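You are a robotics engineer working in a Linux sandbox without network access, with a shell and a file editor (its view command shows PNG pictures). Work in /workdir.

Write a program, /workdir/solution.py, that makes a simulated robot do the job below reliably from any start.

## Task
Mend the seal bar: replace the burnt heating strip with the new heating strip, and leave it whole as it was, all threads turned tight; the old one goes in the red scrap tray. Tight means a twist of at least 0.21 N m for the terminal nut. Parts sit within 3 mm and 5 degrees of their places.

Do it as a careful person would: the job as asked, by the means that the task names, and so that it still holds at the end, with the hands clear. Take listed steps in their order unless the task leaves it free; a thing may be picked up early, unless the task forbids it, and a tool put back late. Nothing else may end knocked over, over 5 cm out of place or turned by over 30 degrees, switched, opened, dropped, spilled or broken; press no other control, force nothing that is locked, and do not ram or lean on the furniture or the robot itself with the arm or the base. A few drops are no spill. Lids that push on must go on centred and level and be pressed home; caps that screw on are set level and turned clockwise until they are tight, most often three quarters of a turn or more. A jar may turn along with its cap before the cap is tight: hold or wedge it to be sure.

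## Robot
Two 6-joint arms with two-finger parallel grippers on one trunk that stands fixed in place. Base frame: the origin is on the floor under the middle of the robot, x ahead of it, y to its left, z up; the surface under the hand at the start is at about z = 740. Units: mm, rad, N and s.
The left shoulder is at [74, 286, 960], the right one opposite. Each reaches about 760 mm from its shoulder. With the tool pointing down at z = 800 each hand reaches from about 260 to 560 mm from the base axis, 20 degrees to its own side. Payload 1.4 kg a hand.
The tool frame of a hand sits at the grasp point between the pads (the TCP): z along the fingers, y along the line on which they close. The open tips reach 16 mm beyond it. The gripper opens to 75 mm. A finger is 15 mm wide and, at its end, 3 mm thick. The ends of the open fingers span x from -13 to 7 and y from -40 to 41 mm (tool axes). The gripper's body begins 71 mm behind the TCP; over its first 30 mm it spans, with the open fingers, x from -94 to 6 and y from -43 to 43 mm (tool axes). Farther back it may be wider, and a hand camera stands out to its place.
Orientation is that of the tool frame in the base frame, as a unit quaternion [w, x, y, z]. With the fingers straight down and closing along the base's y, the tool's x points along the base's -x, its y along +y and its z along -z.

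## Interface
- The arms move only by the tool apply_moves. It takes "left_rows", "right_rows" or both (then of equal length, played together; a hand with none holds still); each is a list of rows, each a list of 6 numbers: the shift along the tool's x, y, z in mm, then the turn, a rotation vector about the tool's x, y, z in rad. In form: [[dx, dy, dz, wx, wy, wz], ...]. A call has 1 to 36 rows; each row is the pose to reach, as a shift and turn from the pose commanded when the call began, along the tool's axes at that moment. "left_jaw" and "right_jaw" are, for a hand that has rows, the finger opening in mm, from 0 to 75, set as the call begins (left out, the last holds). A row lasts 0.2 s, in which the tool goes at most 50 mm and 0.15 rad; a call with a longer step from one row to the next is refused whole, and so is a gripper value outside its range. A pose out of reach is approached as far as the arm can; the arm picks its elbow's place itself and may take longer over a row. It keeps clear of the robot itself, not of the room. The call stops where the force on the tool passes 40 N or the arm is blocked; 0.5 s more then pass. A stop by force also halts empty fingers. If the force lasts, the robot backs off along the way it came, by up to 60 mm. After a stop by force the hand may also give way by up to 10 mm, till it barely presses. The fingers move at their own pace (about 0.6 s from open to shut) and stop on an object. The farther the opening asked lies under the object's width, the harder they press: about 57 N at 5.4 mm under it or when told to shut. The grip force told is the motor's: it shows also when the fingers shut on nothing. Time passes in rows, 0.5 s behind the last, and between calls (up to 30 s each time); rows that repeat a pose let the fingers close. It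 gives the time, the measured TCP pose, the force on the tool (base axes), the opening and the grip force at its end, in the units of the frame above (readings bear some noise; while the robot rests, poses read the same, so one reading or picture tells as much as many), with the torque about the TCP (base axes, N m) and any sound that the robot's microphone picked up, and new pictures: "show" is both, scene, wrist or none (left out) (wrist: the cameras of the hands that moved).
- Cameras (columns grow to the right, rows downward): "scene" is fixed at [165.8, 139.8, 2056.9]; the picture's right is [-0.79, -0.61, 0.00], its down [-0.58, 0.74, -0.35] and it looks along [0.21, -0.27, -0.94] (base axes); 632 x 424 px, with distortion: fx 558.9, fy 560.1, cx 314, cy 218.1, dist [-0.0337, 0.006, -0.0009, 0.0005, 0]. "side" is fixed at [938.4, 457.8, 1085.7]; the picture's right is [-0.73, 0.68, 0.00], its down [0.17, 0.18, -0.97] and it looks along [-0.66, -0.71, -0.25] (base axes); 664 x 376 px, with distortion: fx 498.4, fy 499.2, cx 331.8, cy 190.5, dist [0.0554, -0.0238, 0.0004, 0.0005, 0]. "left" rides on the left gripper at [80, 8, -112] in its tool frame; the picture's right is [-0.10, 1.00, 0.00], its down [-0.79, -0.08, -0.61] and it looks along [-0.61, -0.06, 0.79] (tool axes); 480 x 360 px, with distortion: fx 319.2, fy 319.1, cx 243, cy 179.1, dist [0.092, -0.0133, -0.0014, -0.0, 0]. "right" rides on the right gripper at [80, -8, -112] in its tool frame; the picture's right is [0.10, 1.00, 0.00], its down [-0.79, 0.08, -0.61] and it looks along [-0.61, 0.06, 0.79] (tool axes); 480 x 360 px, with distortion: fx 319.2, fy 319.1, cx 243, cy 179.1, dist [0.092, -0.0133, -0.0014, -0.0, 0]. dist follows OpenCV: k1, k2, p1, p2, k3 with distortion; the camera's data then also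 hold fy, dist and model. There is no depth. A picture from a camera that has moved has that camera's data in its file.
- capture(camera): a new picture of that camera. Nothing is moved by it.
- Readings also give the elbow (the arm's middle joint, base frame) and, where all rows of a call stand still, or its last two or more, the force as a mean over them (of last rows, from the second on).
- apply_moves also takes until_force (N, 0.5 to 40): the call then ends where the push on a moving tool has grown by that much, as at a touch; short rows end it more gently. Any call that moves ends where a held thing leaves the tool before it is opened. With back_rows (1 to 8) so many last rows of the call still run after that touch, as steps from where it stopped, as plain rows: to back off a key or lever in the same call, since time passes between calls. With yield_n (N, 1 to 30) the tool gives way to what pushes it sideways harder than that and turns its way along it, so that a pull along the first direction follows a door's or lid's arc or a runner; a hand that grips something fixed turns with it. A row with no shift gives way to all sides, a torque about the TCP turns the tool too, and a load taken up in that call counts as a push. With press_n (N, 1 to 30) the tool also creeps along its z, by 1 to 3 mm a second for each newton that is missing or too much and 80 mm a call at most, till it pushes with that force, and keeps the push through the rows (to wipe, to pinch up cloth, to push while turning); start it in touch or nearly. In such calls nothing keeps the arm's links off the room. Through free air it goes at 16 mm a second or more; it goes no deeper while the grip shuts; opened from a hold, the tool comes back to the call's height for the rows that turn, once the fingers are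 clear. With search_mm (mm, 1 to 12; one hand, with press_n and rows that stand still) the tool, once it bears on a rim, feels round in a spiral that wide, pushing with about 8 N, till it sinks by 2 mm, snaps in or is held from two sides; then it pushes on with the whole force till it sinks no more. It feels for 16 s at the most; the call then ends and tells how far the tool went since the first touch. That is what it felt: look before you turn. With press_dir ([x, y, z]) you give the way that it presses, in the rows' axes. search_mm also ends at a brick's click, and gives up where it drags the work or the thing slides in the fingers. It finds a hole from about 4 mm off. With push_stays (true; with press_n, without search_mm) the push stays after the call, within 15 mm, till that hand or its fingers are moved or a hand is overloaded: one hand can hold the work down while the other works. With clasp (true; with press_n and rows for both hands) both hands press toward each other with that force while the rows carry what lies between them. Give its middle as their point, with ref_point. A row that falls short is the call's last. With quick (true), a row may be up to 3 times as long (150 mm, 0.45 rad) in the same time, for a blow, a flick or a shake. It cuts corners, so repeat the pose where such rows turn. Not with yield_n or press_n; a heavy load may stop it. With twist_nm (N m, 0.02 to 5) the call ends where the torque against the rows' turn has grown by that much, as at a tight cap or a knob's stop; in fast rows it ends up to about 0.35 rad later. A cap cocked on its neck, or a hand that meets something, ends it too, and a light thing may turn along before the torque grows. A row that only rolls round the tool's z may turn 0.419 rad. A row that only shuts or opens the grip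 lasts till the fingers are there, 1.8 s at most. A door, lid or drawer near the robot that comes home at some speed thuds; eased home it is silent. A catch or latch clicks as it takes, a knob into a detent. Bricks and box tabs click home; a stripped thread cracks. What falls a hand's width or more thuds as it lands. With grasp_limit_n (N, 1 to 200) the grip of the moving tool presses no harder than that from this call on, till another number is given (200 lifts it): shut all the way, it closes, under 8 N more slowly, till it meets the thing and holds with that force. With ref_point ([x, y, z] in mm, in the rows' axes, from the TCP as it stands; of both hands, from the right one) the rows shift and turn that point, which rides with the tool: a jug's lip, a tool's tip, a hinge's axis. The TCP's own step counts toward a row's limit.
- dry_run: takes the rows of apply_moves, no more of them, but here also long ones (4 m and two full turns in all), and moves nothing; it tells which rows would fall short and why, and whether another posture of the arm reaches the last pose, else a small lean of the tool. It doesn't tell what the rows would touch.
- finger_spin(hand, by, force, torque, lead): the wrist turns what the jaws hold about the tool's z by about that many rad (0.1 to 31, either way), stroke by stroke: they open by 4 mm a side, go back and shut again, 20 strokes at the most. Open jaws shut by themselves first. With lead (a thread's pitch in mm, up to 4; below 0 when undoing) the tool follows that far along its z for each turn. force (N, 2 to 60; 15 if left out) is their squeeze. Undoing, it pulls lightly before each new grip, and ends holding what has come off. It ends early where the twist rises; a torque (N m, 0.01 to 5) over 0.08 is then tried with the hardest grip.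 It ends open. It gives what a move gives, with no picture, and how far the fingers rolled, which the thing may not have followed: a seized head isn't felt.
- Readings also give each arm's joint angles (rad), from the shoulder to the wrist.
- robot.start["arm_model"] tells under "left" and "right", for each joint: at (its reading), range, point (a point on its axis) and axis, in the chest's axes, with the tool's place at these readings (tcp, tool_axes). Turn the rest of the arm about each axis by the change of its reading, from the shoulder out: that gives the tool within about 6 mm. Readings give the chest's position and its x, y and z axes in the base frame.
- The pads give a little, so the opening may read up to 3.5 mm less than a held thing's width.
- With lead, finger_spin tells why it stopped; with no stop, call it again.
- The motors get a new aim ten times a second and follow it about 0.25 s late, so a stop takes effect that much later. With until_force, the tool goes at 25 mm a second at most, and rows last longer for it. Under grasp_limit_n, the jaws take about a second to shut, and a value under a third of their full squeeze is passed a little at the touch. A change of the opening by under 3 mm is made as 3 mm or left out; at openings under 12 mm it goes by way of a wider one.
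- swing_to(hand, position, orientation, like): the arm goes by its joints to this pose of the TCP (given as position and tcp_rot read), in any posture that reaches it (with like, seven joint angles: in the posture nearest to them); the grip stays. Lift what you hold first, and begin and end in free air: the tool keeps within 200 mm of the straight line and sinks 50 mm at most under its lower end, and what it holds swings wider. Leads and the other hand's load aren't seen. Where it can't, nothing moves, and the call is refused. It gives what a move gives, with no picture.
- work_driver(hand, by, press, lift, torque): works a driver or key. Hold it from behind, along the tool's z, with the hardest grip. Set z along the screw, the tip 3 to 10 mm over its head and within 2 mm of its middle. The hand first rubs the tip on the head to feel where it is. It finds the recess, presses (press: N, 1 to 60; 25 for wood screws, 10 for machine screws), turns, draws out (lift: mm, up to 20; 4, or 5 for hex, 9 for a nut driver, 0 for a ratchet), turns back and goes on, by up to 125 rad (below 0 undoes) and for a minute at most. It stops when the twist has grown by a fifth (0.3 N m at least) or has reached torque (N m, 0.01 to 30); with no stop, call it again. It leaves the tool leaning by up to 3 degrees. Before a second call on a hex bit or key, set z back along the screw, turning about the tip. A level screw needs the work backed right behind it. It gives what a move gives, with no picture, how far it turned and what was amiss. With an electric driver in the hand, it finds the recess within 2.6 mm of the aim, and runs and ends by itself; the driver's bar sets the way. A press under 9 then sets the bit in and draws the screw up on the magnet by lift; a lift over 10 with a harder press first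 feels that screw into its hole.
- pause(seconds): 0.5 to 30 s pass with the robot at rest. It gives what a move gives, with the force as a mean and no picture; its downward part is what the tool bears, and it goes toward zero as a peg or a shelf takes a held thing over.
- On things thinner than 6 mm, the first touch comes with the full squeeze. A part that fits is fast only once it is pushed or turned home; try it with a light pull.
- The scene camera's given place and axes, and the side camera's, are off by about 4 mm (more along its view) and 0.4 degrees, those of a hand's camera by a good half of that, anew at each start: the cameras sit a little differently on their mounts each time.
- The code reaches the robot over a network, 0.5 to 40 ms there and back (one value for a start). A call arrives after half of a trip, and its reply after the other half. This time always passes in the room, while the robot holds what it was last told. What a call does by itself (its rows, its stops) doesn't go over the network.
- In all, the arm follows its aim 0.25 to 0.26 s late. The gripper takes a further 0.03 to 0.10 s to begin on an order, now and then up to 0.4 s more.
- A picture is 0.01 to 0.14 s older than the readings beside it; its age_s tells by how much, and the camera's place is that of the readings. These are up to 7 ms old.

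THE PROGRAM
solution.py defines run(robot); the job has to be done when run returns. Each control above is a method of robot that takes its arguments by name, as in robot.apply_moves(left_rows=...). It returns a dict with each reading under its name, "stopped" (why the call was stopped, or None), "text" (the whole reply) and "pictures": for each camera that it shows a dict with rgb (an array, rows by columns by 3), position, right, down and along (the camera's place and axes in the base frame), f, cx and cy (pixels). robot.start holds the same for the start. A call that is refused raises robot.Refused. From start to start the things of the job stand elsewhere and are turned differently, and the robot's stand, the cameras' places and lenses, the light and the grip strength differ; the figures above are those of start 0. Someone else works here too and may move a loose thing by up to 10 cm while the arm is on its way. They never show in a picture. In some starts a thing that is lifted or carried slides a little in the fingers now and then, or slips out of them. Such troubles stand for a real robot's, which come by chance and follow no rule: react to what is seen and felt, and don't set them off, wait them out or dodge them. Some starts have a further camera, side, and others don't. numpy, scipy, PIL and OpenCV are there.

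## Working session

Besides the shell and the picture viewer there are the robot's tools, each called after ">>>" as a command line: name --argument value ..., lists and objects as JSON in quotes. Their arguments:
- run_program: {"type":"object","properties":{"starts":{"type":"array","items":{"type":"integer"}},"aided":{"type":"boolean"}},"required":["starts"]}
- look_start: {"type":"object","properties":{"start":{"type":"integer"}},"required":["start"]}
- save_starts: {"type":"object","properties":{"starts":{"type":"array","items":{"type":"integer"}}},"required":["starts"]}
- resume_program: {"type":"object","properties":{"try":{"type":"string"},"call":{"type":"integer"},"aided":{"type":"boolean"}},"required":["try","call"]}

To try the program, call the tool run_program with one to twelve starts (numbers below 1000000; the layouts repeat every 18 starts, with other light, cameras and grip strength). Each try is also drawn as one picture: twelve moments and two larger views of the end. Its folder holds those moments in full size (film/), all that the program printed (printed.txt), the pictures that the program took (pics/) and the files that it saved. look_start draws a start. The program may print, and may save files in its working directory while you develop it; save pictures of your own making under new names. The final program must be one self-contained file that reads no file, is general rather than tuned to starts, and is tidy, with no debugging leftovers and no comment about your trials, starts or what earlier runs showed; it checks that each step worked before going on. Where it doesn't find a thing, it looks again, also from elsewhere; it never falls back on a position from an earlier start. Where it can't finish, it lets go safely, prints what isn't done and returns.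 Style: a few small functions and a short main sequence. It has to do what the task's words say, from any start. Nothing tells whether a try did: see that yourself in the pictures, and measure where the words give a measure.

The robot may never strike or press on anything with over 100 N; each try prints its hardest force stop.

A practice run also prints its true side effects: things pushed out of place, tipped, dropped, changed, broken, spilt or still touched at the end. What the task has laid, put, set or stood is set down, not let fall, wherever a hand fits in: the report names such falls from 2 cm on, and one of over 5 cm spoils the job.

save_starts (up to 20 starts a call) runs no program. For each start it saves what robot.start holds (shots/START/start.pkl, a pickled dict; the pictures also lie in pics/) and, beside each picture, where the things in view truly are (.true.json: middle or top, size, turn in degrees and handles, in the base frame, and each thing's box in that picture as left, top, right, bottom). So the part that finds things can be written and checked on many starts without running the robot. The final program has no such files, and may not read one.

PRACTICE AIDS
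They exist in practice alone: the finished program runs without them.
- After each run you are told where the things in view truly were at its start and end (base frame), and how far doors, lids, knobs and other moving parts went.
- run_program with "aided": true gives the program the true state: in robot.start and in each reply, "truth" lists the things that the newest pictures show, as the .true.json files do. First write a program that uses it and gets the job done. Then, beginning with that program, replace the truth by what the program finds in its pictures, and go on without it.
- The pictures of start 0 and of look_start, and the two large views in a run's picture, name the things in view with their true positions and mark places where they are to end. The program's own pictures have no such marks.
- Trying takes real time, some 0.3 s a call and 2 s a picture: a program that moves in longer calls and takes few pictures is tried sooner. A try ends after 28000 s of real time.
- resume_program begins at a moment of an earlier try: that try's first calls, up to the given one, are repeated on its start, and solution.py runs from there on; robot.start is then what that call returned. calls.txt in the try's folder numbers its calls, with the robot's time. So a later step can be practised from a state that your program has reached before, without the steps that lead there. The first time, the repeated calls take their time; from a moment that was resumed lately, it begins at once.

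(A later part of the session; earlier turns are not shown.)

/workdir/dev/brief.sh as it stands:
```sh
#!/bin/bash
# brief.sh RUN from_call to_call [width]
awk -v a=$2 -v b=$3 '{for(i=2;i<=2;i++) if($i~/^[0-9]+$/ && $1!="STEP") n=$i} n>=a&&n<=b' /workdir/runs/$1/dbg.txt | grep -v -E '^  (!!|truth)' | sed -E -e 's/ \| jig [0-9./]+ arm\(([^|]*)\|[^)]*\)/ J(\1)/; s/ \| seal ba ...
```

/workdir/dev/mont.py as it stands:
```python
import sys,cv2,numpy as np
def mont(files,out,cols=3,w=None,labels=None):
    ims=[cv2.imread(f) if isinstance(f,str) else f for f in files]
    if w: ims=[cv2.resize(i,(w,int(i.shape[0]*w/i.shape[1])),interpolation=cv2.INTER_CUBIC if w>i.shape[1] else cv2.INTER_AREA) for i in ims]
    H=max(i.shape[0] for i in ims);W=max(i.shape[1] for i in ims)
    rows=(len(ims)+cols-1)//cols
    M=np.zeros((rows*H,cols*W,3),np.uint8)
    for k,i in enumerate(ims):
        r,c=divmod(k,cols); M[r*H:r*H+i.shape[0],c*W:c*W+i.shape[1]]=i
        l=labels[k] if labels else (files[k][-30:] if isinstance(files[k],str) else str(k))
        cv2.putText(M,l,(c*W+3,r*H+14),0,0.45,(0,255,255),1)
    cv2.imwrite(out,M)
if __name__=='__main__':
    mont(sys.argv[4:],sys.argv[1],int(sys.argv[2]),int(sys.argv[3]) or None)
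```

View /workdir/view/m1.jpg

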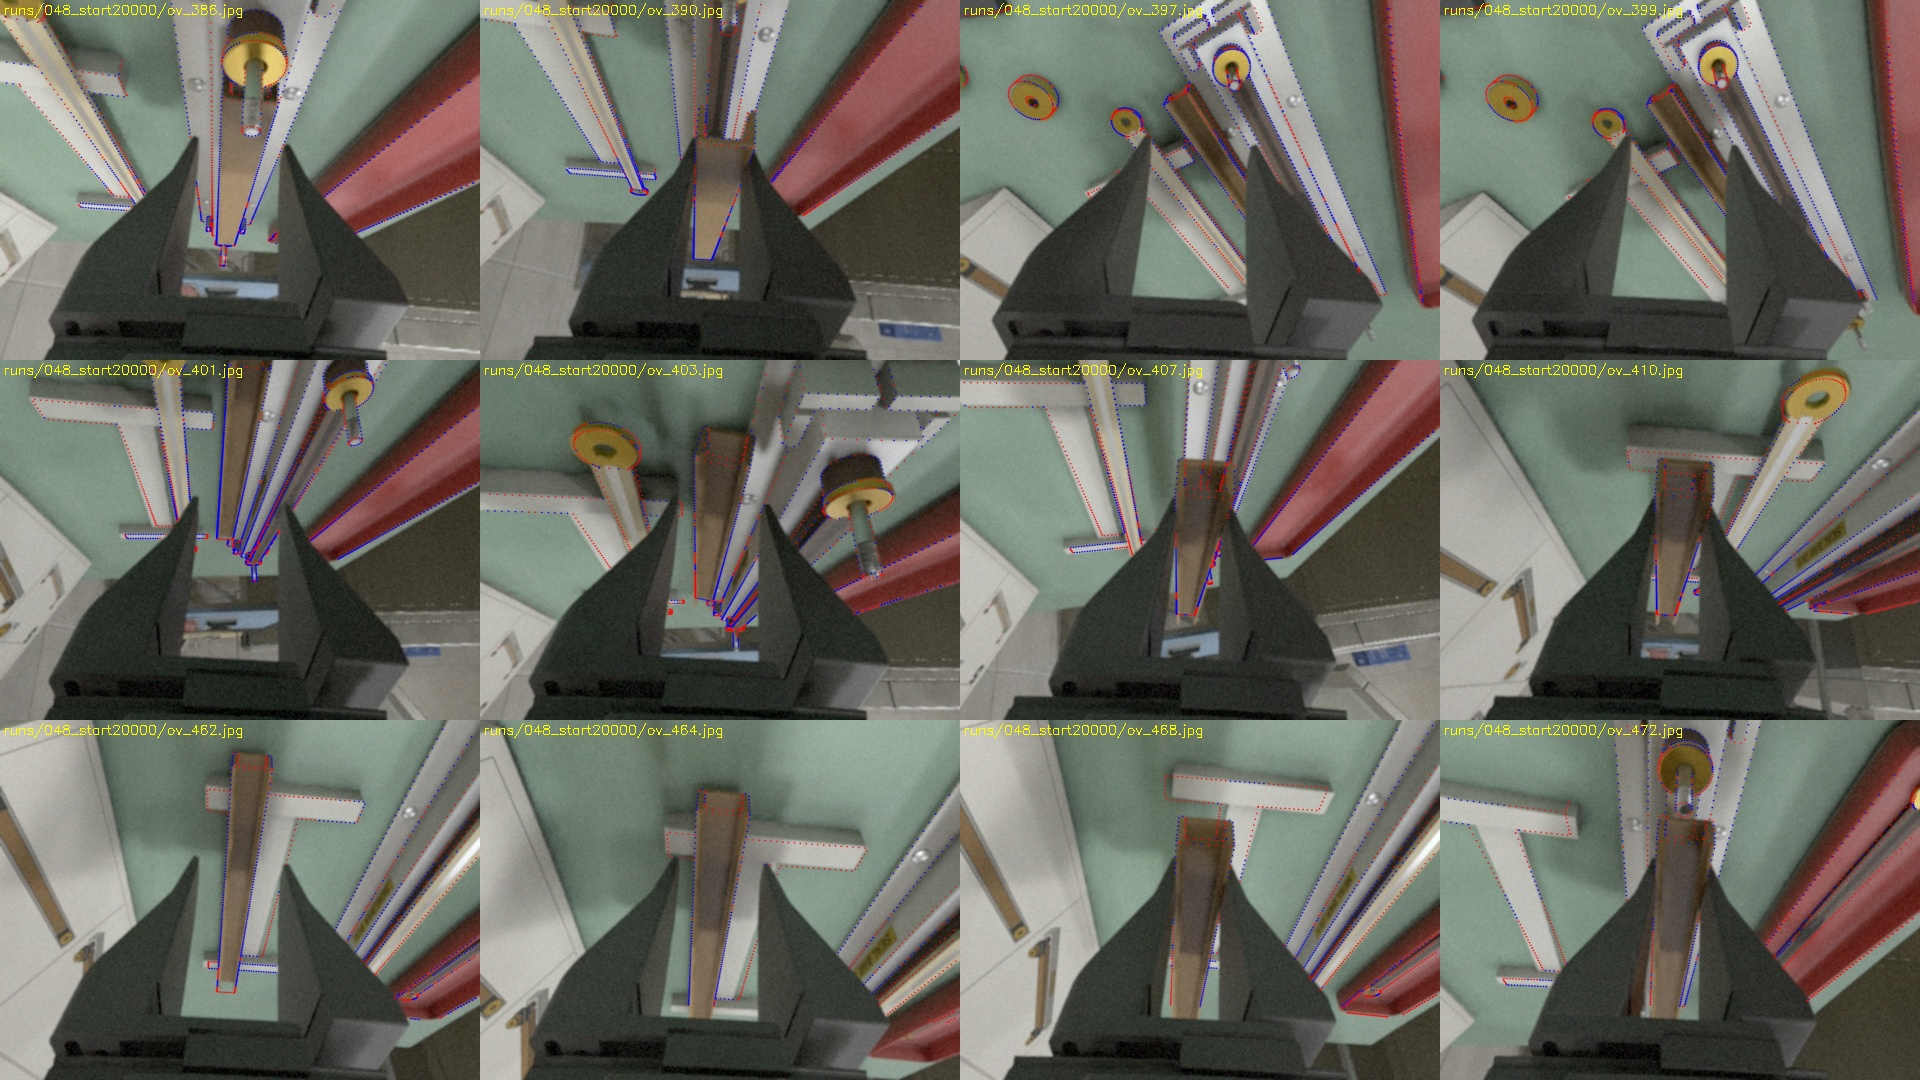

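```bash
cd /workdir; for d in runs/0[3-4]*_start*; do [ -f $d/dbg.txt ] && awk -v d=$d '/^STEP/{k=$2} /MISHAP/{ if ($0 ~ /left the (tool|fingers)/) print d,k,$0}' $d/dbg.txt; done | sed -E 's/stopped in //; s/: the held thing left the tool//' | cut -c1-150; ls -d runs/0[3-4]*_start* | wc -l; cat dev/dbg.py
```

```text
runs/031_start51 4   MISHAP 128 row 3 (right hand); the commanded pose is now the measured one move<goto<put<transfer<park
runs/037_start65 8   MISHAP 198 row 6 (right hand); the commanded pose is now the measured one move<rise<take
runs/037_start78 13   MISHAP 330 row 7 (right hand); the commanded pose is now the measured one move<rise<take
runs/037_start78 15   MISHAP 444 row 8 (right hand); the commanded pose is now the measured one move<rise<take
runs/037_start82 8   MISHAP 198 row 8 (left hand); the commanded pose is now the measured one move<rise<take
runs/041_start12 2   MISHAP 83 row 10 (right hand); the commanded pose is now the measured one move<rise<take
runs/041_start12 2   MISHAP 124 row 6 (left hand); the commanded pose is now the measured one move<rise<take
runs/042_start0 1   MISHAP 50 row 9 (right hand); the commanded pose is now the measured one move<stroke<unscrew
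runs/042_start0 1   MISHAP 64 row 12 (right hand); the commanded pose is now the measured one move<stroke<unscrew
runs/042_start0 1   MISHAP 81 row 12 (right hand); the commanded pose is now the measured one move<stroke<unscrew
runs/042_start0 1   MISHAP 93 row 8 (right hand); the commanded pose is now the measured one move<stroke<unscrew
runs/042_start1 7   MISHAP 230 row 6 (right hand); the commanded pose is now the measured one move<take
runs/043_start108 1   MISHAP 61 row 7 (right hand); the commanded pose is now the measured one move<goto<put
runs/043_start108 1   MISHAP 256 row 8 (right hand); the commanded pose is now the measured one move<rise<take
runs/043_start112 11   MISHAP 612 row 6 (right hand); the commanded pose is now the measured one move<rise<take
runs/043_start112 12   MISHAP 716 row 11 (right hand); the commanded pose is now the measured one move<stroke<unscrew
runs/043_start112 12   MISHAP 728 row 10 (right hand); the commanded pose is now the measured one move<stroke<unscrew
runs/043_start112 13   MISHAP 823 row 5 (right hand); the commanded pose is now the measured one move<take
runs/043_start117 4   MISHAP 253 row 10 (right hand); the commanded pose is now the measured one move<goto<put
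runs/043_start123 1   MISHAP 69 row 5 (right hand); the commanded pose is now the measured one move<goto<put
runs/043_start132 1   MISHAP 103 row 1 (right hand); the commanded pose is now the measured one move<goto<put
runs/044_start143 13   MISHAP 373 row 6 (right hand); the commanded pose is now the measured one move<rise<take
runs/044_start145 1   MISHAP 64 row 5 (left hand); the commanded pose is now the measured one move<rise<take
runs/044_start154 1   MISHAP 87 row 5 (right hand); the commanded pose is now the measured one move<goto<put
runs/047_start4504 3   MISHAP 139 row 5 (right hand); the commanded pose is now the measured one move<rise<take
runs/047_start9009 11   MISHAP 323 row 7 (right hand); the commanded pose is now the measured one move<rise<take
runs/048_start20000 1   MISHAP 66 row 4 (left hand); the commanded pose is now the measured one move<goto<put
runs/048_start20000 1   MISHAP 259 row 9 (right hand); the commanded pose is now the measured one move<rise<take
runs/048_start20000 5   MISHAP 391 row 4 (right hand); the commanded pose is now the measured one move<goto<put
runs/048_start20004 1   MISHAP 95 row 5 (right hand); the commanded pose is now the measured one move<goto<put
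124
"dev wrapper: logging, overlays, checkpoints"
import sys,time,pickle,traceback
sys.path.insert(0,'/workdir/dev')
import main
from main import *
np.set_printoptions(suppress=True,precision=1,linewidth=220)
deg=np.radians
def overlay(view, movers, others=(), k=2, gain=0.7):
    o = Outline(view, list(movers), list(others))
    im = cv2.resize((255 * (view.rgb[..., ::-1] / 255) ** gain).astype(np.uint8), None, fx=k, fy=k, interpolation=cv2.INTER_CUBIC)
    if len(o.P):
        off, found = o.measure(2.5)
        for p, d, f in zip(view.pixels(o.xy), off, found):
            cv2.circle(im, tuple(np.round(((p + .5) * k - .5) * 8).astype(int)), 8, (255, 0, 0) if f > .4 and abs(d) < 1 else (0, 0, 255), -1, cv2.LINE_AA, 3)
    return im
def six(v): return '(%.1f %.1f %.1f|%.1f %.1f %.1f)'%(*v[:3],*np.degrees(v[3:]))
def yaw_of(T): return np.degrees(np.arctan2(T[1,0],T[0,0]))
class Logged:
    def __init__(s, robot):
        s.robot, s.start, s.Refused, s.log, s.n = robot, robot.start, robot.Refused, [dict(call='start', r=robot.start,n=0)], 0
    def __getattr__(s, name):
        if name.startswith('__'): raise AttributeError(name)
        def f(**kw):
            r = getattr(s.robot, name)(**kw); s.n += 1
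            s.log.append(dict(call=name, kw=kw, r=r, n=s.n))
            odd=[k for k in r if ' ' in k and not k.startswith(('left_','right_','chest','stops so far')) and 'joints allow' not in k]
            if r.get('stopped') or odd: say('  !!',s.n,(r.get('stopped') or '').split(';')[0],[(k,r[k]) for k in odd if not k.startswith('stopped')][:4])
            return r
        return f
    def __reduce__(s): return (type(None), ())
    def truths(s,*names):
        r=[l['r'] for l in s.log if 'truth' in l['r'] and l['r'].get('pictures')]
        return [(t['name'][:9],t.get('centre'),t.get('yaw'),t.get('tilt')) for t in r[-1]['truth'] if 'centre' in t and any(n in t['name'] for n in names)] if r else ''
OUT=None;R=None;last={};FITS=[]
SOLIDS={'jig':'JIG','seal bar':'BAR','scrap tray':'TRAY','strip rest':'REST','new strip':'NEW_STRIP','burnt strip':'OLD_STRIP','cover':'COVER','end clamp':'CLAMP','terminal nut':'NUT','palm':'PALM','stand':'STAND'}
def slim(p): return (p.name+('' if p.name!='finger' else '+' if p.solids[0].corners[:,1].max()>1 else '-'),p.place.copy())
def fat(name,place): return Part(name,main.FINGERS[1 if name[-1]=='+' else -1] if name.startswith('finger') else getattr(main,SOLIDS[name]),place)
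def records(run):
    log={l['n']:l['r'] for l in pickle.load(open(f'/workdir/runs/{run}/log.pkl','rb'))}
    for f in pickle.load(open(f'/workdir/runs/{run}/fits.pkl','rb')):
        r=log[f['n']];f=dict(f)
        if not r.get('pictures'): continue
        f['view']=View(list(r['pictures'].values())[0],f['place']);f['truth']=r.get('truth');f['camera']=list(r['pictures'])[0]
        f['movers']=[fat(*p) for p in f['movers']];f['others']=[fat(*p) for p in f['others']];yield f
def say(*a):
    print(*a,file=OUT,flush=True)
def patch(cls,name):
    def deco(f):
        old=getattr(cls,name)
        setattr(cls,name,lambda *a,**k:f(old,*a,**k))
    return deco
@patch(main,'fit')
def _(old,view,movers,*a,**k):
    r=old(view,movers,*a,**k);last.setdefault('fits',[]).append((movers[0].name,r[1]))
    FITS.append(dict(n=R.n if R else 0,place=view.place.copy(),movers=[slim(p) for p in movers],others=[slim(p) for p in a[0]],args=a[1:],kw=k,result=r));return r
@patch(main,'search')
def _(old,view,movers,*a):
    rs=list(old(view,movers,*a));say('  search',movers[0].name,' | '.join('%.2f %s %.1f'%(w,(m@movers[0].place)[:3,3],yaw_of(m@movers[0].place)) for w,m in rs));return rs
@patch(main,'likely_places')
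def _(old,view,movers,odds,backdrop=None):
    rs=list(old(view,movers,odds,backdrop))
    if backdrop: say('  changes',R.n,movers[0].name,' | '.join('%.2f %s %.0f'%(w,P[:2,3],yaw_of(P)) for w,P in rs))
    return rs
@patch(Arm,'orient')
def _(old,A,*a):
    T=A.where();n=len(last.setdefault('fits',[]));r=old(A,*a)
    if any(f[1] for f in last['fits'][n:]): last['line']+=' | jig '+'/'.join('%.2f'%f[1] for f in last['fits'][n:])+(' arm'+six(gap(A.where(),T)) if r else ' unclear')
    return r
@patch(Arm,'sight')
def _(old,A,movers,others,doubt,*a):
    T=A.where();m=old(A,movers,others,doubt,*a);sh=last['fits'][-1][1];P=movers[0].place
    if sh: last['line']+=' | %s %.2f'%(movers[0].name[:9],sh)+('' if m is None else ' %.1f %.1f %.1f %.1f°'%(*gap(m@P,P)[:3],np.degrees(gap(m@P,P)[5]))+(' pitch %.1f'%np.degrees((m@P)[2,0]) if abs((m@P)[2,0])>1e-3 else ''))
    return m
@patch(Arm,'sight_load')
def _(old,A,others):
    F=flat(z=12);H=A.gripped;n=len(last['fits']);alone=last.get('line') is None
    if alone: last['line']=''
    try: old(A,others)
    finally:
        last['line']+=' | load '+'/'.join('%.2f'%f[1] for f in last['fits'][n:])+six(gap(inv(F)@A.hold@inv(H)@F,np.eye(4)))
        if alone: say('  held',R.n,last['line']);last['line']=None;cv2.imwrite(f'ov_{R.n:03d}.jpg',overlay(A.view,[A.load],A.hand()))
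@patch(Bench,'check_far_end')
def _(old,B,part):
    try: return old(B,part)
    finally:
        fs=[f for f in FITS[-2:] if f['movers'][0][0]==part.name]
        say('  far end',' | '.join('%.2f %s'%(f['result'][1],carry(inv(part.place)@f['result'][0]@part.place,(part.tail,0,0))-(part.tail,0,0)) for f in fs))
@patch(Arm,'picture')
def _(old,A):
    m=A.mount;old(A);last['view']=v=A.view
    if not A.errors.errors: say('  fingers %.2f'%last['fits'][-1][1],six(gap(A.mount,m)))
    return v
@patch(Bench,'look')
def _(old,B,A,*t,**k):
    last['line']=''
    try: return old(B,A,*t,**k)
    finally:
        if A.load:
            P=inv(B.bar.place)@A.load.place;e={'new strip':-158,'cover':-144}.get(A.load.name,0)
            if abs(P[1,3])<10: last['line']+=' at %s'%carry(P,(e,0,0))+(' far %s'%carry(P,(-e,0,0)) if e else '')
        say('  look',R.n,last['line']+'');last['line']=None;cv2.imwrite(f'ov_{R.n:03d}.jpg',overlay(last['view'],B.parts,A.hand()))
@patch(Arm,'move')
def _(old,A,*g,**k):
    try: return old(A,*g,**k)
    finally:
        r=R.log[-1]['r']
        if VERBOSE and k.get('pace')!=4 and (k.get('pace',35)<8 or len(g)>2 or not g or VERBOSE>1) and A.side+'_opening' in r:
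            say('    move',R.n,A.side[0],six(gap(A.where(),g[-1])) if g else '','F',np.array(r[A.side+'_ft_force']),'M %.2f jaw %.1f'%(A.twist,A.opening))
@patch(Bench,'plan')
def _(old,B,part,support,places):
    t=time.time();c,A,grip,turn,k=r=old(B,part,support,places);P=support.place@places[k]
    say('  plan %.1fs cost %.1f'%(time.time()-t,c),A.side,'lean %.0f'%np.degrees(np.arccos(-grip[2,2])),'grip',grip[:3,3],'to',P[:3,3],'%.0f'%yaw_of(P));return r
@patch(Bench,'face')
def _(old,B,nut,way):
    A,g=r=old(B,nut,way);say('  face',A.side,'lean %.0f'%np.degrees(np.arccos(-g[0][2,2])),len(g));return r
VERBOSE=1
def _mishap(self,*a):
    Exception.__init__(self,*a);say('  MISHAP',R.n,*a,'<'.join(f.name for f in traceback.extract_stack()[-2:-9:-1] if f.filename.endswith('main.py')))
Mishap.__init__=_mishap
@patch(Bench,'offset')
def _(old,B,part,seat):
    P=inv(B.bar.place@seat)@part.place;say('    at',old(B,part,seat),carry(P,(part.tail,0,0)) if part.tail else '');return old(B,part,seat)
def lie(P): return '%s yaw %.0f z-axis %s'%(P[:3,3],yaw_of(P),np.round(P[:3,2]*100).astype(int))
@patch(Bench,'likeliest')
def _(old,B,A,part,*a):
    n0=len(FITS);r=old(B,A,part,*a);best={}
    for f in FITS[n0:]:
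        z=f['movers'][0][1][2,:3];k='U' if z[2]>.9 else 'D' if z[2]<-.9 else 'L' if z[1]>.9 else 'R' if z[1]<-.9 else 'E' if abs(z[0])>.9 else 'T';best[k]=max(best.get(k,0),f['result'][1])
    del FITS[n0:];last['ways']=last.get('ways','')+' {'+' '.join('%s%.0f'%(k,v*100) for k,v in best.items())+'}';return r
@patch(Bench,'pin')
def _(old,B,A,part,*a):
    ways=last.pop('ways','')
    if last.get('line') is not None: return old(B,A,part,*a)
    last['line']=''
    try: return old(B,A,part,*a)
    finally:
        say('  pin',R.n,last['line'],lie(part.place),'astray'*int(part.astray),ways,R.truths(part.name[:3] if part.tail>150 else part.name[-4:]));last['line']=None
        cv2.imwrite(f'ov_{R.n:03d}.jpg',overlay(A.view,B.parts,A.hand()))
@patch(Bench,'take')
def _(old,B,A,part,grip):
    if part.fallen() and not part.tail:
        G=part.refuge[0].place@part.refuge[1];say('  tumble',A.side,'lean %.0f -> %.0f'%tuple(np.degrees(np.arcsin((P@grip)[2,0]*-1)) for P in (part.place,G)),'to',lie(G))
    return old(B,A,part,grip)
def refresh(B):
    F=Bench(type('X',(),dict(start=pickle.load(open('/workdir/shots/0/start.pkl','rb')))))
    def allparts(b): return [b.jig,b.bar,b.tray,b.rest,b.new,b.old,b.cover,*b.clamps,*b.nuts]
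    for p,f in zip(allparts(B),allparts(F)): p.__dict__.update({k:v for k,v in f.__dict__.items() if k!='place' and (k not in ('lay','refuge','lost','astray','undone') or k not in p.__dict__)})
    for o,f in [(B,F),*zip(B.arms,F.arms)]: o.__dict__.update({k:v for k,v in f.__dict__.items() if k not in o.__dict__})
    return B
def go(robot,resume=None,until=None,extra=None,back=0,drops=(),carried=0.25):
    global OUT,R,DICE
    DICE=np.random.default_rng(int(sum(p['rgb'].sum() for p in robot.start.get('pictures',{}).values()))+len(drops))
    OUT=open('dbg.txt','w');R=robot=Logged(robot);first=0
    try:
        if resume:
            R.n=resume[1];first,B=pickle.load(open('/workdir/runs/%s/ck_%d.pkl'%resume,'rb'));B.robot=R;first-=back
            for A in B.arms:
                A.robot=R
                if 'tucked' in A.__dict__: A.aside=0 if A.__dict__.pop('tucked') else None
            refresh(B)
        else: B=Bench(R)
        steps=steps_of(B)
        for k in range(first,until or len(steps)):
            name,step,*parts=steps[k];say('STEP',k,name,'n=%d t=%.0f'%(R.n,R.log[-1]['r'].get('t',0)))
            last['drop']=k in drops and ('carry' if DICE.random()<carried else 'rise')
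            B.persist(step,*parts)
            say('  truth',R.truths('heating','cover','end clamp','terminal'))
            for A in B.arms: A.view=None
            B.at_first[0].slopes={}
            pickle.dump((k+1,B),open(f'ck_{R.n}.pkl','wb'))
        if extra: extra(B)
        else: B.withdraw()
        say('DONE')
    except Exception as e:
        say(traceback.format_exc());print('FAILED',repr(e))
    finally:
        pickle.dump(R.log,open('log.pkl','wb'));pickle.dump(FITS,open('fits.pkl','wb'))
TRACE=0
def trace(A,what):
    if TRACE:
        r=R.capture(camera=A.side);cv2.imwrite(f'tr_{R.n:03d}.jpg',r['pictures'][A.side]['rgb'][...,::-1])
        say('    trace',R.n,what,'tip z %.1f'%carry(A.where(),(0,0,14.7))[2],R.truths('end clamp','terminal'))
@patch(Bench,'stroke')
def _(old,B,A,*a,**k):
    r=old(B,A,*a,**k);trace(A,'stroke');return r
@patch(Bench,'swing_back')
def _(old,B,A,*a,**k):
    r=old(B,A,*a,**k);trace(A,'back');return r
@patch(Bench,'creep')
def _(old,B,A,*a,**k):
    r=old(B,A,*a,**k)
    if r: trace(A,'crept')
    return r

def touch(B):
    "how deep are the fingertips truly"
    nut=B.nuts[0]
    for A in B.arms:
        for lean in deg([0,30]):
            H=B.heights()
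            c=[(A.strain(T,H)+min(abs(norm(s[:2,3]-e[:2])-80)+abs(gap(s,flat(yaw=np.arctan2(*(e-s[:3,3])[1::-1])))[5])*60 for e in carry(B.bar.place,[(-140,0,0),(140,0,0)]))/20,T) for s in B.spots(nut) if norm(s[:2,3]-B.bar.place[:2,3])<260 for T in [s@pinch((0,0,0),0,lean)]]
            cost,T=min(c,key=lambda x:x[0])
            if cost>4: continue
            B.use(A,T[:3,3]);A.goto(up(T,110),jaw=30);B.look(A);A.goto(up(T,25));B.look(A)
            zs=[]
            for z in (8,6,4,2,0,-2,-4,-6):
                A.move(up(T,z),pace=2);zs.append(carry(A.where(),(-1.2+6.1*lean,0,14.7))[2]-TABLE)
            B.look(A)
            say('TOUCH',A.side,'lean %.0f'%np.degrees(lean),np.array(zs),'seen',np.array([min(p.corners()[:,2]) for p in A.hand()[:2]])-TABLE,'F',R.log[-2]['r'][A.side+'_ft_force'])
            A.rise()
    B.withdraw()

def drop(A):
    last['drop']=None;P=A.load.place
    for jaw in (A.opening+3.5,0): A.read(R.apply_moves(**{A.side+'_rows':[[0]*6],A.side+'_jaw':float(jaw)}))
    R.pause(seconds=2);R.capture(camera='scene')
    say('  DROP',A.load.name,'at',P[:3,3],'->',R.truths(A.load.name[:3] if A.load.tail>150 else A.load.name[-4:]));raise Mishap('dropped')
@patch(Arm,'rise')
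def _(old,A,**k):
    if A.load and last.get('drop')=='rise':
        A.move(up(A.where(),DICE.uniform(28,50)),pace=7);drop(A)
    return old(A,**k)
@patch(Arm,'goto')
def _(old,A,*g,**k):
    if A.load and last.get('drop')=='carry':
        path=A.track(g,20);A.send(A.led(path[:int(DICE.uniform(0,1)*len(path))+1]));drop(A)
    return old(A,*g,**k)
```

```bash
cd /workdir; grep -E "^STEP|truth" runs/048_start20012/dbg.txt | sed -E "s/\('new heati[^)]*\), //; s/, \('terminal.*//" | cut -c1-260 | sed -n 15,32p; n=$(grep "^STEP 8" runs/048_start20012/dbg.txt | sed -E 's/.*n=([0-9]+).*/\1/'); dev/brief.sh 048_start20012 $n $((n+75)) 200
```

```text
STEP 7 fit the new strip n=211 t=0
  truth [('non-stick', [571.0, -137.0, 762.0], -141.0, 0), ('end clamp', [420.0, -254.0, 747.0], -179.0, 0), ('end clamp', [374.0, -308.0, 747.0], 22.0, 0)
STEP 8 put the cover back n=236 t=0
  truth [('non-stick', [440.0, -65.0, 775.0], -135.0, 0), ('end clamp', [420.0, -254.0, 747.0], -179.0, 0), ('end clamp', [374.0, -308.0, 747.0], 22.0, 0)
STEP 9 put a clamp back n=260 t=0
  truth [('non-stick', [440.0, -65.0, 775.0], -135.0, 0), ('end clamp', [546.0, 42.0, 787.0], -135.0, 0), ('end clamp', [374.0, -308.0, 747.0], 22.0, 0)
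STEP 10 put a clamp back n=280 t=0
  truth [('non-stick', [440.0, -65.0, 775.0], -135.0, 0), ('end clamp', [546.0, 42.0, 787.0], -135.0, 0), ('end clamp', [332.0, -172.0, 787.0], 45.0, 0)
STEP 11 put a nut back n=304 t=0
  truth [('non-stick', [440.0, -65.0, 775.0], -135.0, 0), ('end clamp', [546.0, 42.0, 787.0], -135.0, 0), ('end clamp', [332.0, -172.0, 787.0], 45.0, 0)
STEP 12 tighten it n=326 t=0
  truth [('non-stick', [437.0, -66.0, 775.0], -136.0, 0), ('end clamp', [546.0, 41.0, 787.0], -135.0, 0), ('end clamp', [331.0, -171.0, 787.0], 44.0, 0)
STEP 13 put a nut back n=475 t=0
  truth [('non-stick', [437.0, -66.0, 775.0], -136.0, 0), ('end clamp', [546.0, 41.0, 787.0], -135.0, 0), ('end clamp', [332.0, -170.0, 787.0], 44.0, 0)
STEP 14 tighten it n=598 t=0
  truth [('non-stick', [437.0, -67.0, 775.0], -136.0, 0), ('end clamp', [546.0, 41.0, 787.0], -135.0, 0), ('end clamp', [332.0, -172.0, 787.0], 44.0, 0)
 look 236 J(0.2 0.0 0.3)
 far end 0.79 [-0.5 1.5 -0.2]
STEP 8 put the cover back n=236 t=0
 plan 0.3s cost 0.6 right lean 0 grip [-121.2 0. 18.7] to [429.5 -61.5 767. ] 45
 plan 0.3s cost 0.6 right lean 0 grip [-121.2 0. 18.7] to [429.5 -61.5 767. ] 45
 look 238 J(-0.3 0.5 0.7)| cover 0.78 0.7 0.4 0.0 0.1°
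 look 240 J(0.1 0.4 0.5)| cover 0.74 -0.3 0.5 0.0 -0.0°
 move 241 r (-2.1 2.6 0.5|0.2 0.5 0.1) F [-2. -0.5 0.8] M -0.02 jaw 38.1
 move 242 r F [-1.2 -0.5 1.1] M 0.02 jaw 21.0
 move 243 r (-1.8 -0.5 -1.9|-0.2 0.5 -0) F [ 0.5 0.5 -1.9] M -0.02 jaw 21.0
 look 244 J(0.1 -0.1 0.2)| load 0.79(-0.2 0.1 0.2|-0.1 0.1 0.9)
 look 246 J(-0.6 0.1 -0.4)| load 0.66(-0.0 0.1 0.2|-0.1 0.1 0.7) at [-145.4 3.8 94.9] far [142.6 6.3 101.5]
 look 248 J(0.2 0.7 0.5)| load 0.72(0.0 0.0 0.2|-0.1 0.1 0.8) at [-143.7 -1. 57.1] far [144.2 -4. 64.2]
 at [-1.6 6.5 -2.7] [142.2 6.6 7.6]
 at [-2. -0.1 -7.5] [141.8 0.7 3.7]
 move 251 r (0.4 -0.4 -0.3|-0.1 0.1 0.1) F [-2.6 -1.2 0. ] M -0.04 jaw 21.0
 move 252 r (1.4 0.9 2.8|0.2 -0.3 0.2) F [3.1 1. 1.7] M -0.04 jaw 21.0
 held 253 | load 0.66(0.7 -0.0 0.3|-0.0 0.0 0.7)
 at [ 1.9 -0.7 1. ] [145.9 1.3 3.8]
 look 254 J(0.1 -1.0 -0.3)| cover 0.70 1.5 -0.2 0.0 0.0°
 at [ 0.9 -1.3 0. ] [144.9 -1.2 0. ]
 look 257 J(0.4 0.1 -0)| cover 0.77 -0.3 0.9 0.0 0.4°
 at [ 1.3 -1.3 0. ] [145.3 0.6 0. ]
 look 260 J(0.7 -0.5 0.3)
 far end 0.79 [ 0.9 0.4 -0.4]
STEP 9 put a clamp back n=260 t=0
 plan 0.2s cost 1.5 right lean 38 grip [ 8.8 -0. 15.3] to [541.5 49.4 780. ] -135
 plan 0.2s cost 1.5 right lean 38 grip [ 8.8 -0. 15.3] to [541.5 49.4 780. ] -135
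 look 262 J(0.1 -0.1 0) | end clamp 0.75 0.4 0.3 0.0 0.2°
 look 264 | end clamp 0.71 1.6 0.8 0.0 0.0°
 move 265 r (-2.1 -0.2 1.0|-0.2 -0.1 -0.2) F [-1.4 -0.9 3.6] M 0.00 jaw 41.9
 move 266 r F [ 0.5 -0.4 2. ] M 0.00 jaw 25.4
 move 267 r (-0.6 0.6 1.2|0.2 -0.1 0) F [-0.8 0.6 -2.4] M -0.03 jaw 25.4
 look 268 | load 0.83(0.8 0.3 0.1|0.1 0.2 0.1)
 look 270 J(1.3 -0.5 2)| load 0.66(0.8 0.3 -0.1|0.0 -0.1 0.1) at [157. -1.3 98. ]
 look 272 J(-0.0 -0.2 -0.2)| load 0.70(0.8 0.3 -0.0|0.0 -0.0 0.1) at [154.8 -0.2 68.1]
 at [-4.1 -7. -1.2] 
 at [-0.8 0.9 -7.7] 
 at [-1. -0.7 -8.6] 
 move 276 r (-0.5 0.5 3.5|0.0 -0.1 0) F [-5.1 -4.6 2.7] M 0.02 jaw 25.4
 held 277 | load 0.79(1.1 0.3 0.0|0.0 -0.3 0)
 at [-2.9 -0.8 -0.2] 
 look 280 J(0.0 -1.0 -1.8)| end clamp 0.81 0.5 0.6 0.0 0.1°
STEP 10 put a clamp back n=280 t=0
 plan 0.5s cost 0.4 right lean 0 grip [ 0.8 0. 16.7] to [ 319.2 -175.7 780. ] 45
 plan 0.6s cost 0.4 right lean 0 grip [ 0.8 0. 16.7] to [ 319.2 -175.7 780. ] 45
 look 283 J(0.6 0.6 0.1)| end clamp 0.59 -0.7 -0.8 0.0 -0.5°
 look 285 J(-0.2 0.6 -0.1)| end clamp 0.73 0.8 1.1 0.0 0.5°
 move 286 r (-0.6 0.2 1.0|0.1 0.1 -0.2) F [-1.6 0.2 2.5] M 0.00 jaw 42.4
 move 287 r F [ 0.9 -0.8 1.5] M 0.00 jaw 25.3
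 move 288 r (0.8 0.0 -0.3|0.0 0.0 0.1) F [ 0. -0.4 -2.2] M 0.00 jaw 25.1
 look 289 J(-0.0 0.2 -0)| load 0.73(0.0 0.1 0.6|0.0 0.1 0)
 look 291 J(-0.3 -0.1 -0.2)| load 0.64/0.64(-0.1 0.1 0.6|0.0 0.2 0) at [-158.7 2.6 94.8]
 look 293 J(-0.4 0.8 0.1)| load 0.63/0.67(-0.2 0.1 0.6|0.0 0.3 0.1) at [-157.3 0.7 73. ]
 at [ 1.1 6.1 -2.4] 
 at [ 1.7 -0.9 -0.2] 
 at [ 0.5 0.3 -0.3] 
 at [ 2.6 -2.9 0.1] 
 at [ 2.5 2.1 -7. ] 
 at [ 2.3 1.3 -7.6] 
 move 300 r (2.9 1.1 3.3|0.2 -0.4 0) F [0.2 1.1 5.7] M -0.01 jaw 25.1
 held 301 | load 0.72(-0.0 0.0 0.4|-0.0 0.2 0.1)
 at [ 2. -0.3 -0.1] 
 look 304 J(0.3 -0.7 -0.2)| end clamp 0.71 0.2 0.3 0.0 0.0°
STEP 11 put a nut back n=304 t=0
 plan 1.2s cost 1.4 left lean 30 grip [-5.6 0. 16.2] to [540. 50.1 794. ] -14
 plan 1.0s cost 1.4 left lean 30 grip [-5.6 0. 16.2] to [540. 50.1 794. ] -14
 look 309 J(0.0 -0.1 0.2)| terminal 0.68 -0.4 -0.3 0.0 -1.4°
 look 311 J(-0.0 -0.7 0)| terminal 0.64 0.6 0.2 0.0 -3.2°
```

```bash
cd /workdir; dev/brief.sh 048_start20012 370 476 170 | grep -v -E "^ (at|move [0-9]+ . \(.*jaw (3[0-9]|4[0-9]))" | head -90;  python dev/mont.py view/m1.jpg 4 480 $(ls runs/048_start20012/ov_{37,38,39,42,43,44}[0-9].jpg 2>/dev/null | head -16)
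```

```text
 look 378 J(-0.3 -0.4 -1)| terminal 0.63 0.7 -0.6 -0.4 0.0° | end clamp 0.74 0.0 -1.3 0.0 -0.2°
 MISHAP 378 the clamp has turned under the nut tighten<persist
 move 379 l F [ 0.3 -0.7 -2.3] M -0.03 jaw 44.2
 look 381 | jig 0.78/0.00 unclear | terminal 0.65 0.4 0.3 -0.2 0.0°
 look 383 | jig 0.68/0.68/0.00 unclear | terminal 0.75 0.5 -0.2 0.0 0.0°
 look 385 J(-0.9 -0.8 -0.5)| terminal 0.73 -0.6 -1.0 -1.1 0.0°
 look 387 J(0.9 -0.2 1.2)| terminal 0.64 -0.4 -0.7 -1.6 0.0°
 face left lean 45 19
 move 389 l (-0.7 -0.4 1.7|-0.1 0.1 0.1) F [-6. 6.4 0.8] M -0.09 jaw 25.9
 look 391 J(-0.1 0.5 -0.8) | terminal 0.58 -0.1 1.0 0.3 0.0°
 plan 1.2s cost 13.5 right lean 38 grip [ 8.8 -0. 15.3] to [540.8 50.9 780. ] -135
 look 395 J(-0.1 -0.4 0.2)| end clamp 0.71 0.4 0.1 0.0 -0.4°
 look 397 J(0.2 -0.5 0.3)| end clamp 0.75 0.7 0.6 0.0 0.1°
 look 402 J(0.3 -0.9 -0.8)| end clamp 0.74 0.5 0.4 -0.0 -0.3°
 look 407 J(-0.1 0.3 -0.7)| terminal 0.84 0.1 -0.6 -2.2 -0.0°
 look 409 | jig 0.77/0.00 unclear | terminal 0.80 0.6 0.0 -0.2 -0.0°
 look 411 J(-0.3 1.8 -1.2)| terminal 0.72 0.1 1.9 0.3 -0.0°
 look 413 J(1.3 0.2 2)| terminal 0.73 0.1 0.6 -0.5 -0.0°
 face left lean 38 18
 move 415 l (-0.5 -1.2 -8.5|0.9 -0.0 0.7) F [ 5.1 -0.2 2.5] M -0.02 jaw 26.2
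 move 417 l (-6.6 -13.0 -0.0|0.9 0.4 126.6) F [-5.7 6. -0.9] M -0.30 jaw 26.1
 look 423 J(-0.7 -0.3 -0.1)| terminal 0.71 0.3 0.2 1.0 -0.0° | end clamp 0.73 -0.0 -0.0 0.0 0.1°
 MISHAP 423 the clamp has turned under the nut tighten<persist
 move 424 l F [ 0.3 0. -1.5] M -0.01 jaw 44.2
 fingers 0.87 (0.2 0.0 -0.5|0.0 -0.0 -0)
 look 426 J(-10.6 10.2 -3.6)
 look 428 J(1.4 -2.2 1.2) | terminal 0.75 0.1 0.7 -0.4 0.0°
 look 430 J(-0.9 -0.8 -1) | terminal 0.76 0.1 -0.6 -0.6 0.0°
 look 432 J(2.3 2.4 0.3)| terminal 0.81 0.6 -0.1 0.8 0.0°
 look 434 J(-1.0 -2.0 -2.5)| terminal 0.69 -0.9 -1.0 -0.3 0.0°
 face left lean 38 17
 move 436 l (-1.0 1.2 -6.0|0.7 0.7 -0.1) F [0.7 0.3 0.2] M -0.03 jaw 26.2
 look 438 J(-0.6 -0.6 -1.8)| terminal 0.62 0.0 0.4 -0.4 0.0°
 plan 0.4s cost 14.9 right lean 45 grip [ 9.9 -0. 14.9] to [540.4 50.8 780. ] -135
 fingers 0.81 (-0.0 -0.0 0.2|-0.0 -0.0 -0)
 look 443 J(-10.9 -18.0 -3.9)
 look 445 J(5.2 3.1 -2.5)| end clamp 0.67 -0.0 0.1 0.0 0.2°
 look 447 J(-1.0 2.1 -0.7)| end clamp 0.79 -0.7 0.1 0.0 0.1°
 look 452 J(2.2 -1.1 -3.2)| end clamp 0.72 0.5 0.6 0.0 -0.0°
 look 457 J(-3.4 0.4 -5.2)| terminal 0.76 -0.2 -1.1 -0.2 -0.0°
 look 459 J(0.2 1.3 -0.8) | terminal 0.72 0.6 0.5 -2.0 -0.0°
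 look 461 J(-0.8 0.6 -1.1)| terminal 0.73 0.3 1.1 -0.5 -0.0°
 look 463 J(0.5 0.1 0.5)| terminal 0.70 0.0 0.0 -0.5 0.0°
 face left lean 38 19
 move 465 l (-4.5 -3.2 -2.2|-0.4 0.5 30) F [ 1.7 -1.4 2.3] M -0.03 jaw 26.2
 look 475 J(-0.7 -0.5 -2.1)| terminal 0.68 -0.7 -0.9 0.4 -0.0° | end clamp 0.77 -0.0 -0.4 0.0 -0.2°
STEP 13 put a nut back n=475 t=0
 plan 0.4s cost 0.5 right lean 0 grip [-1.2 0. 17.2] to [ 318.9 -174.7 794. ] 15
 plan 0.3s cost 0.5 right lean 0 grip [-1.2 0. 17.2] to [ 318.9 -174.7 794. ] 15
```

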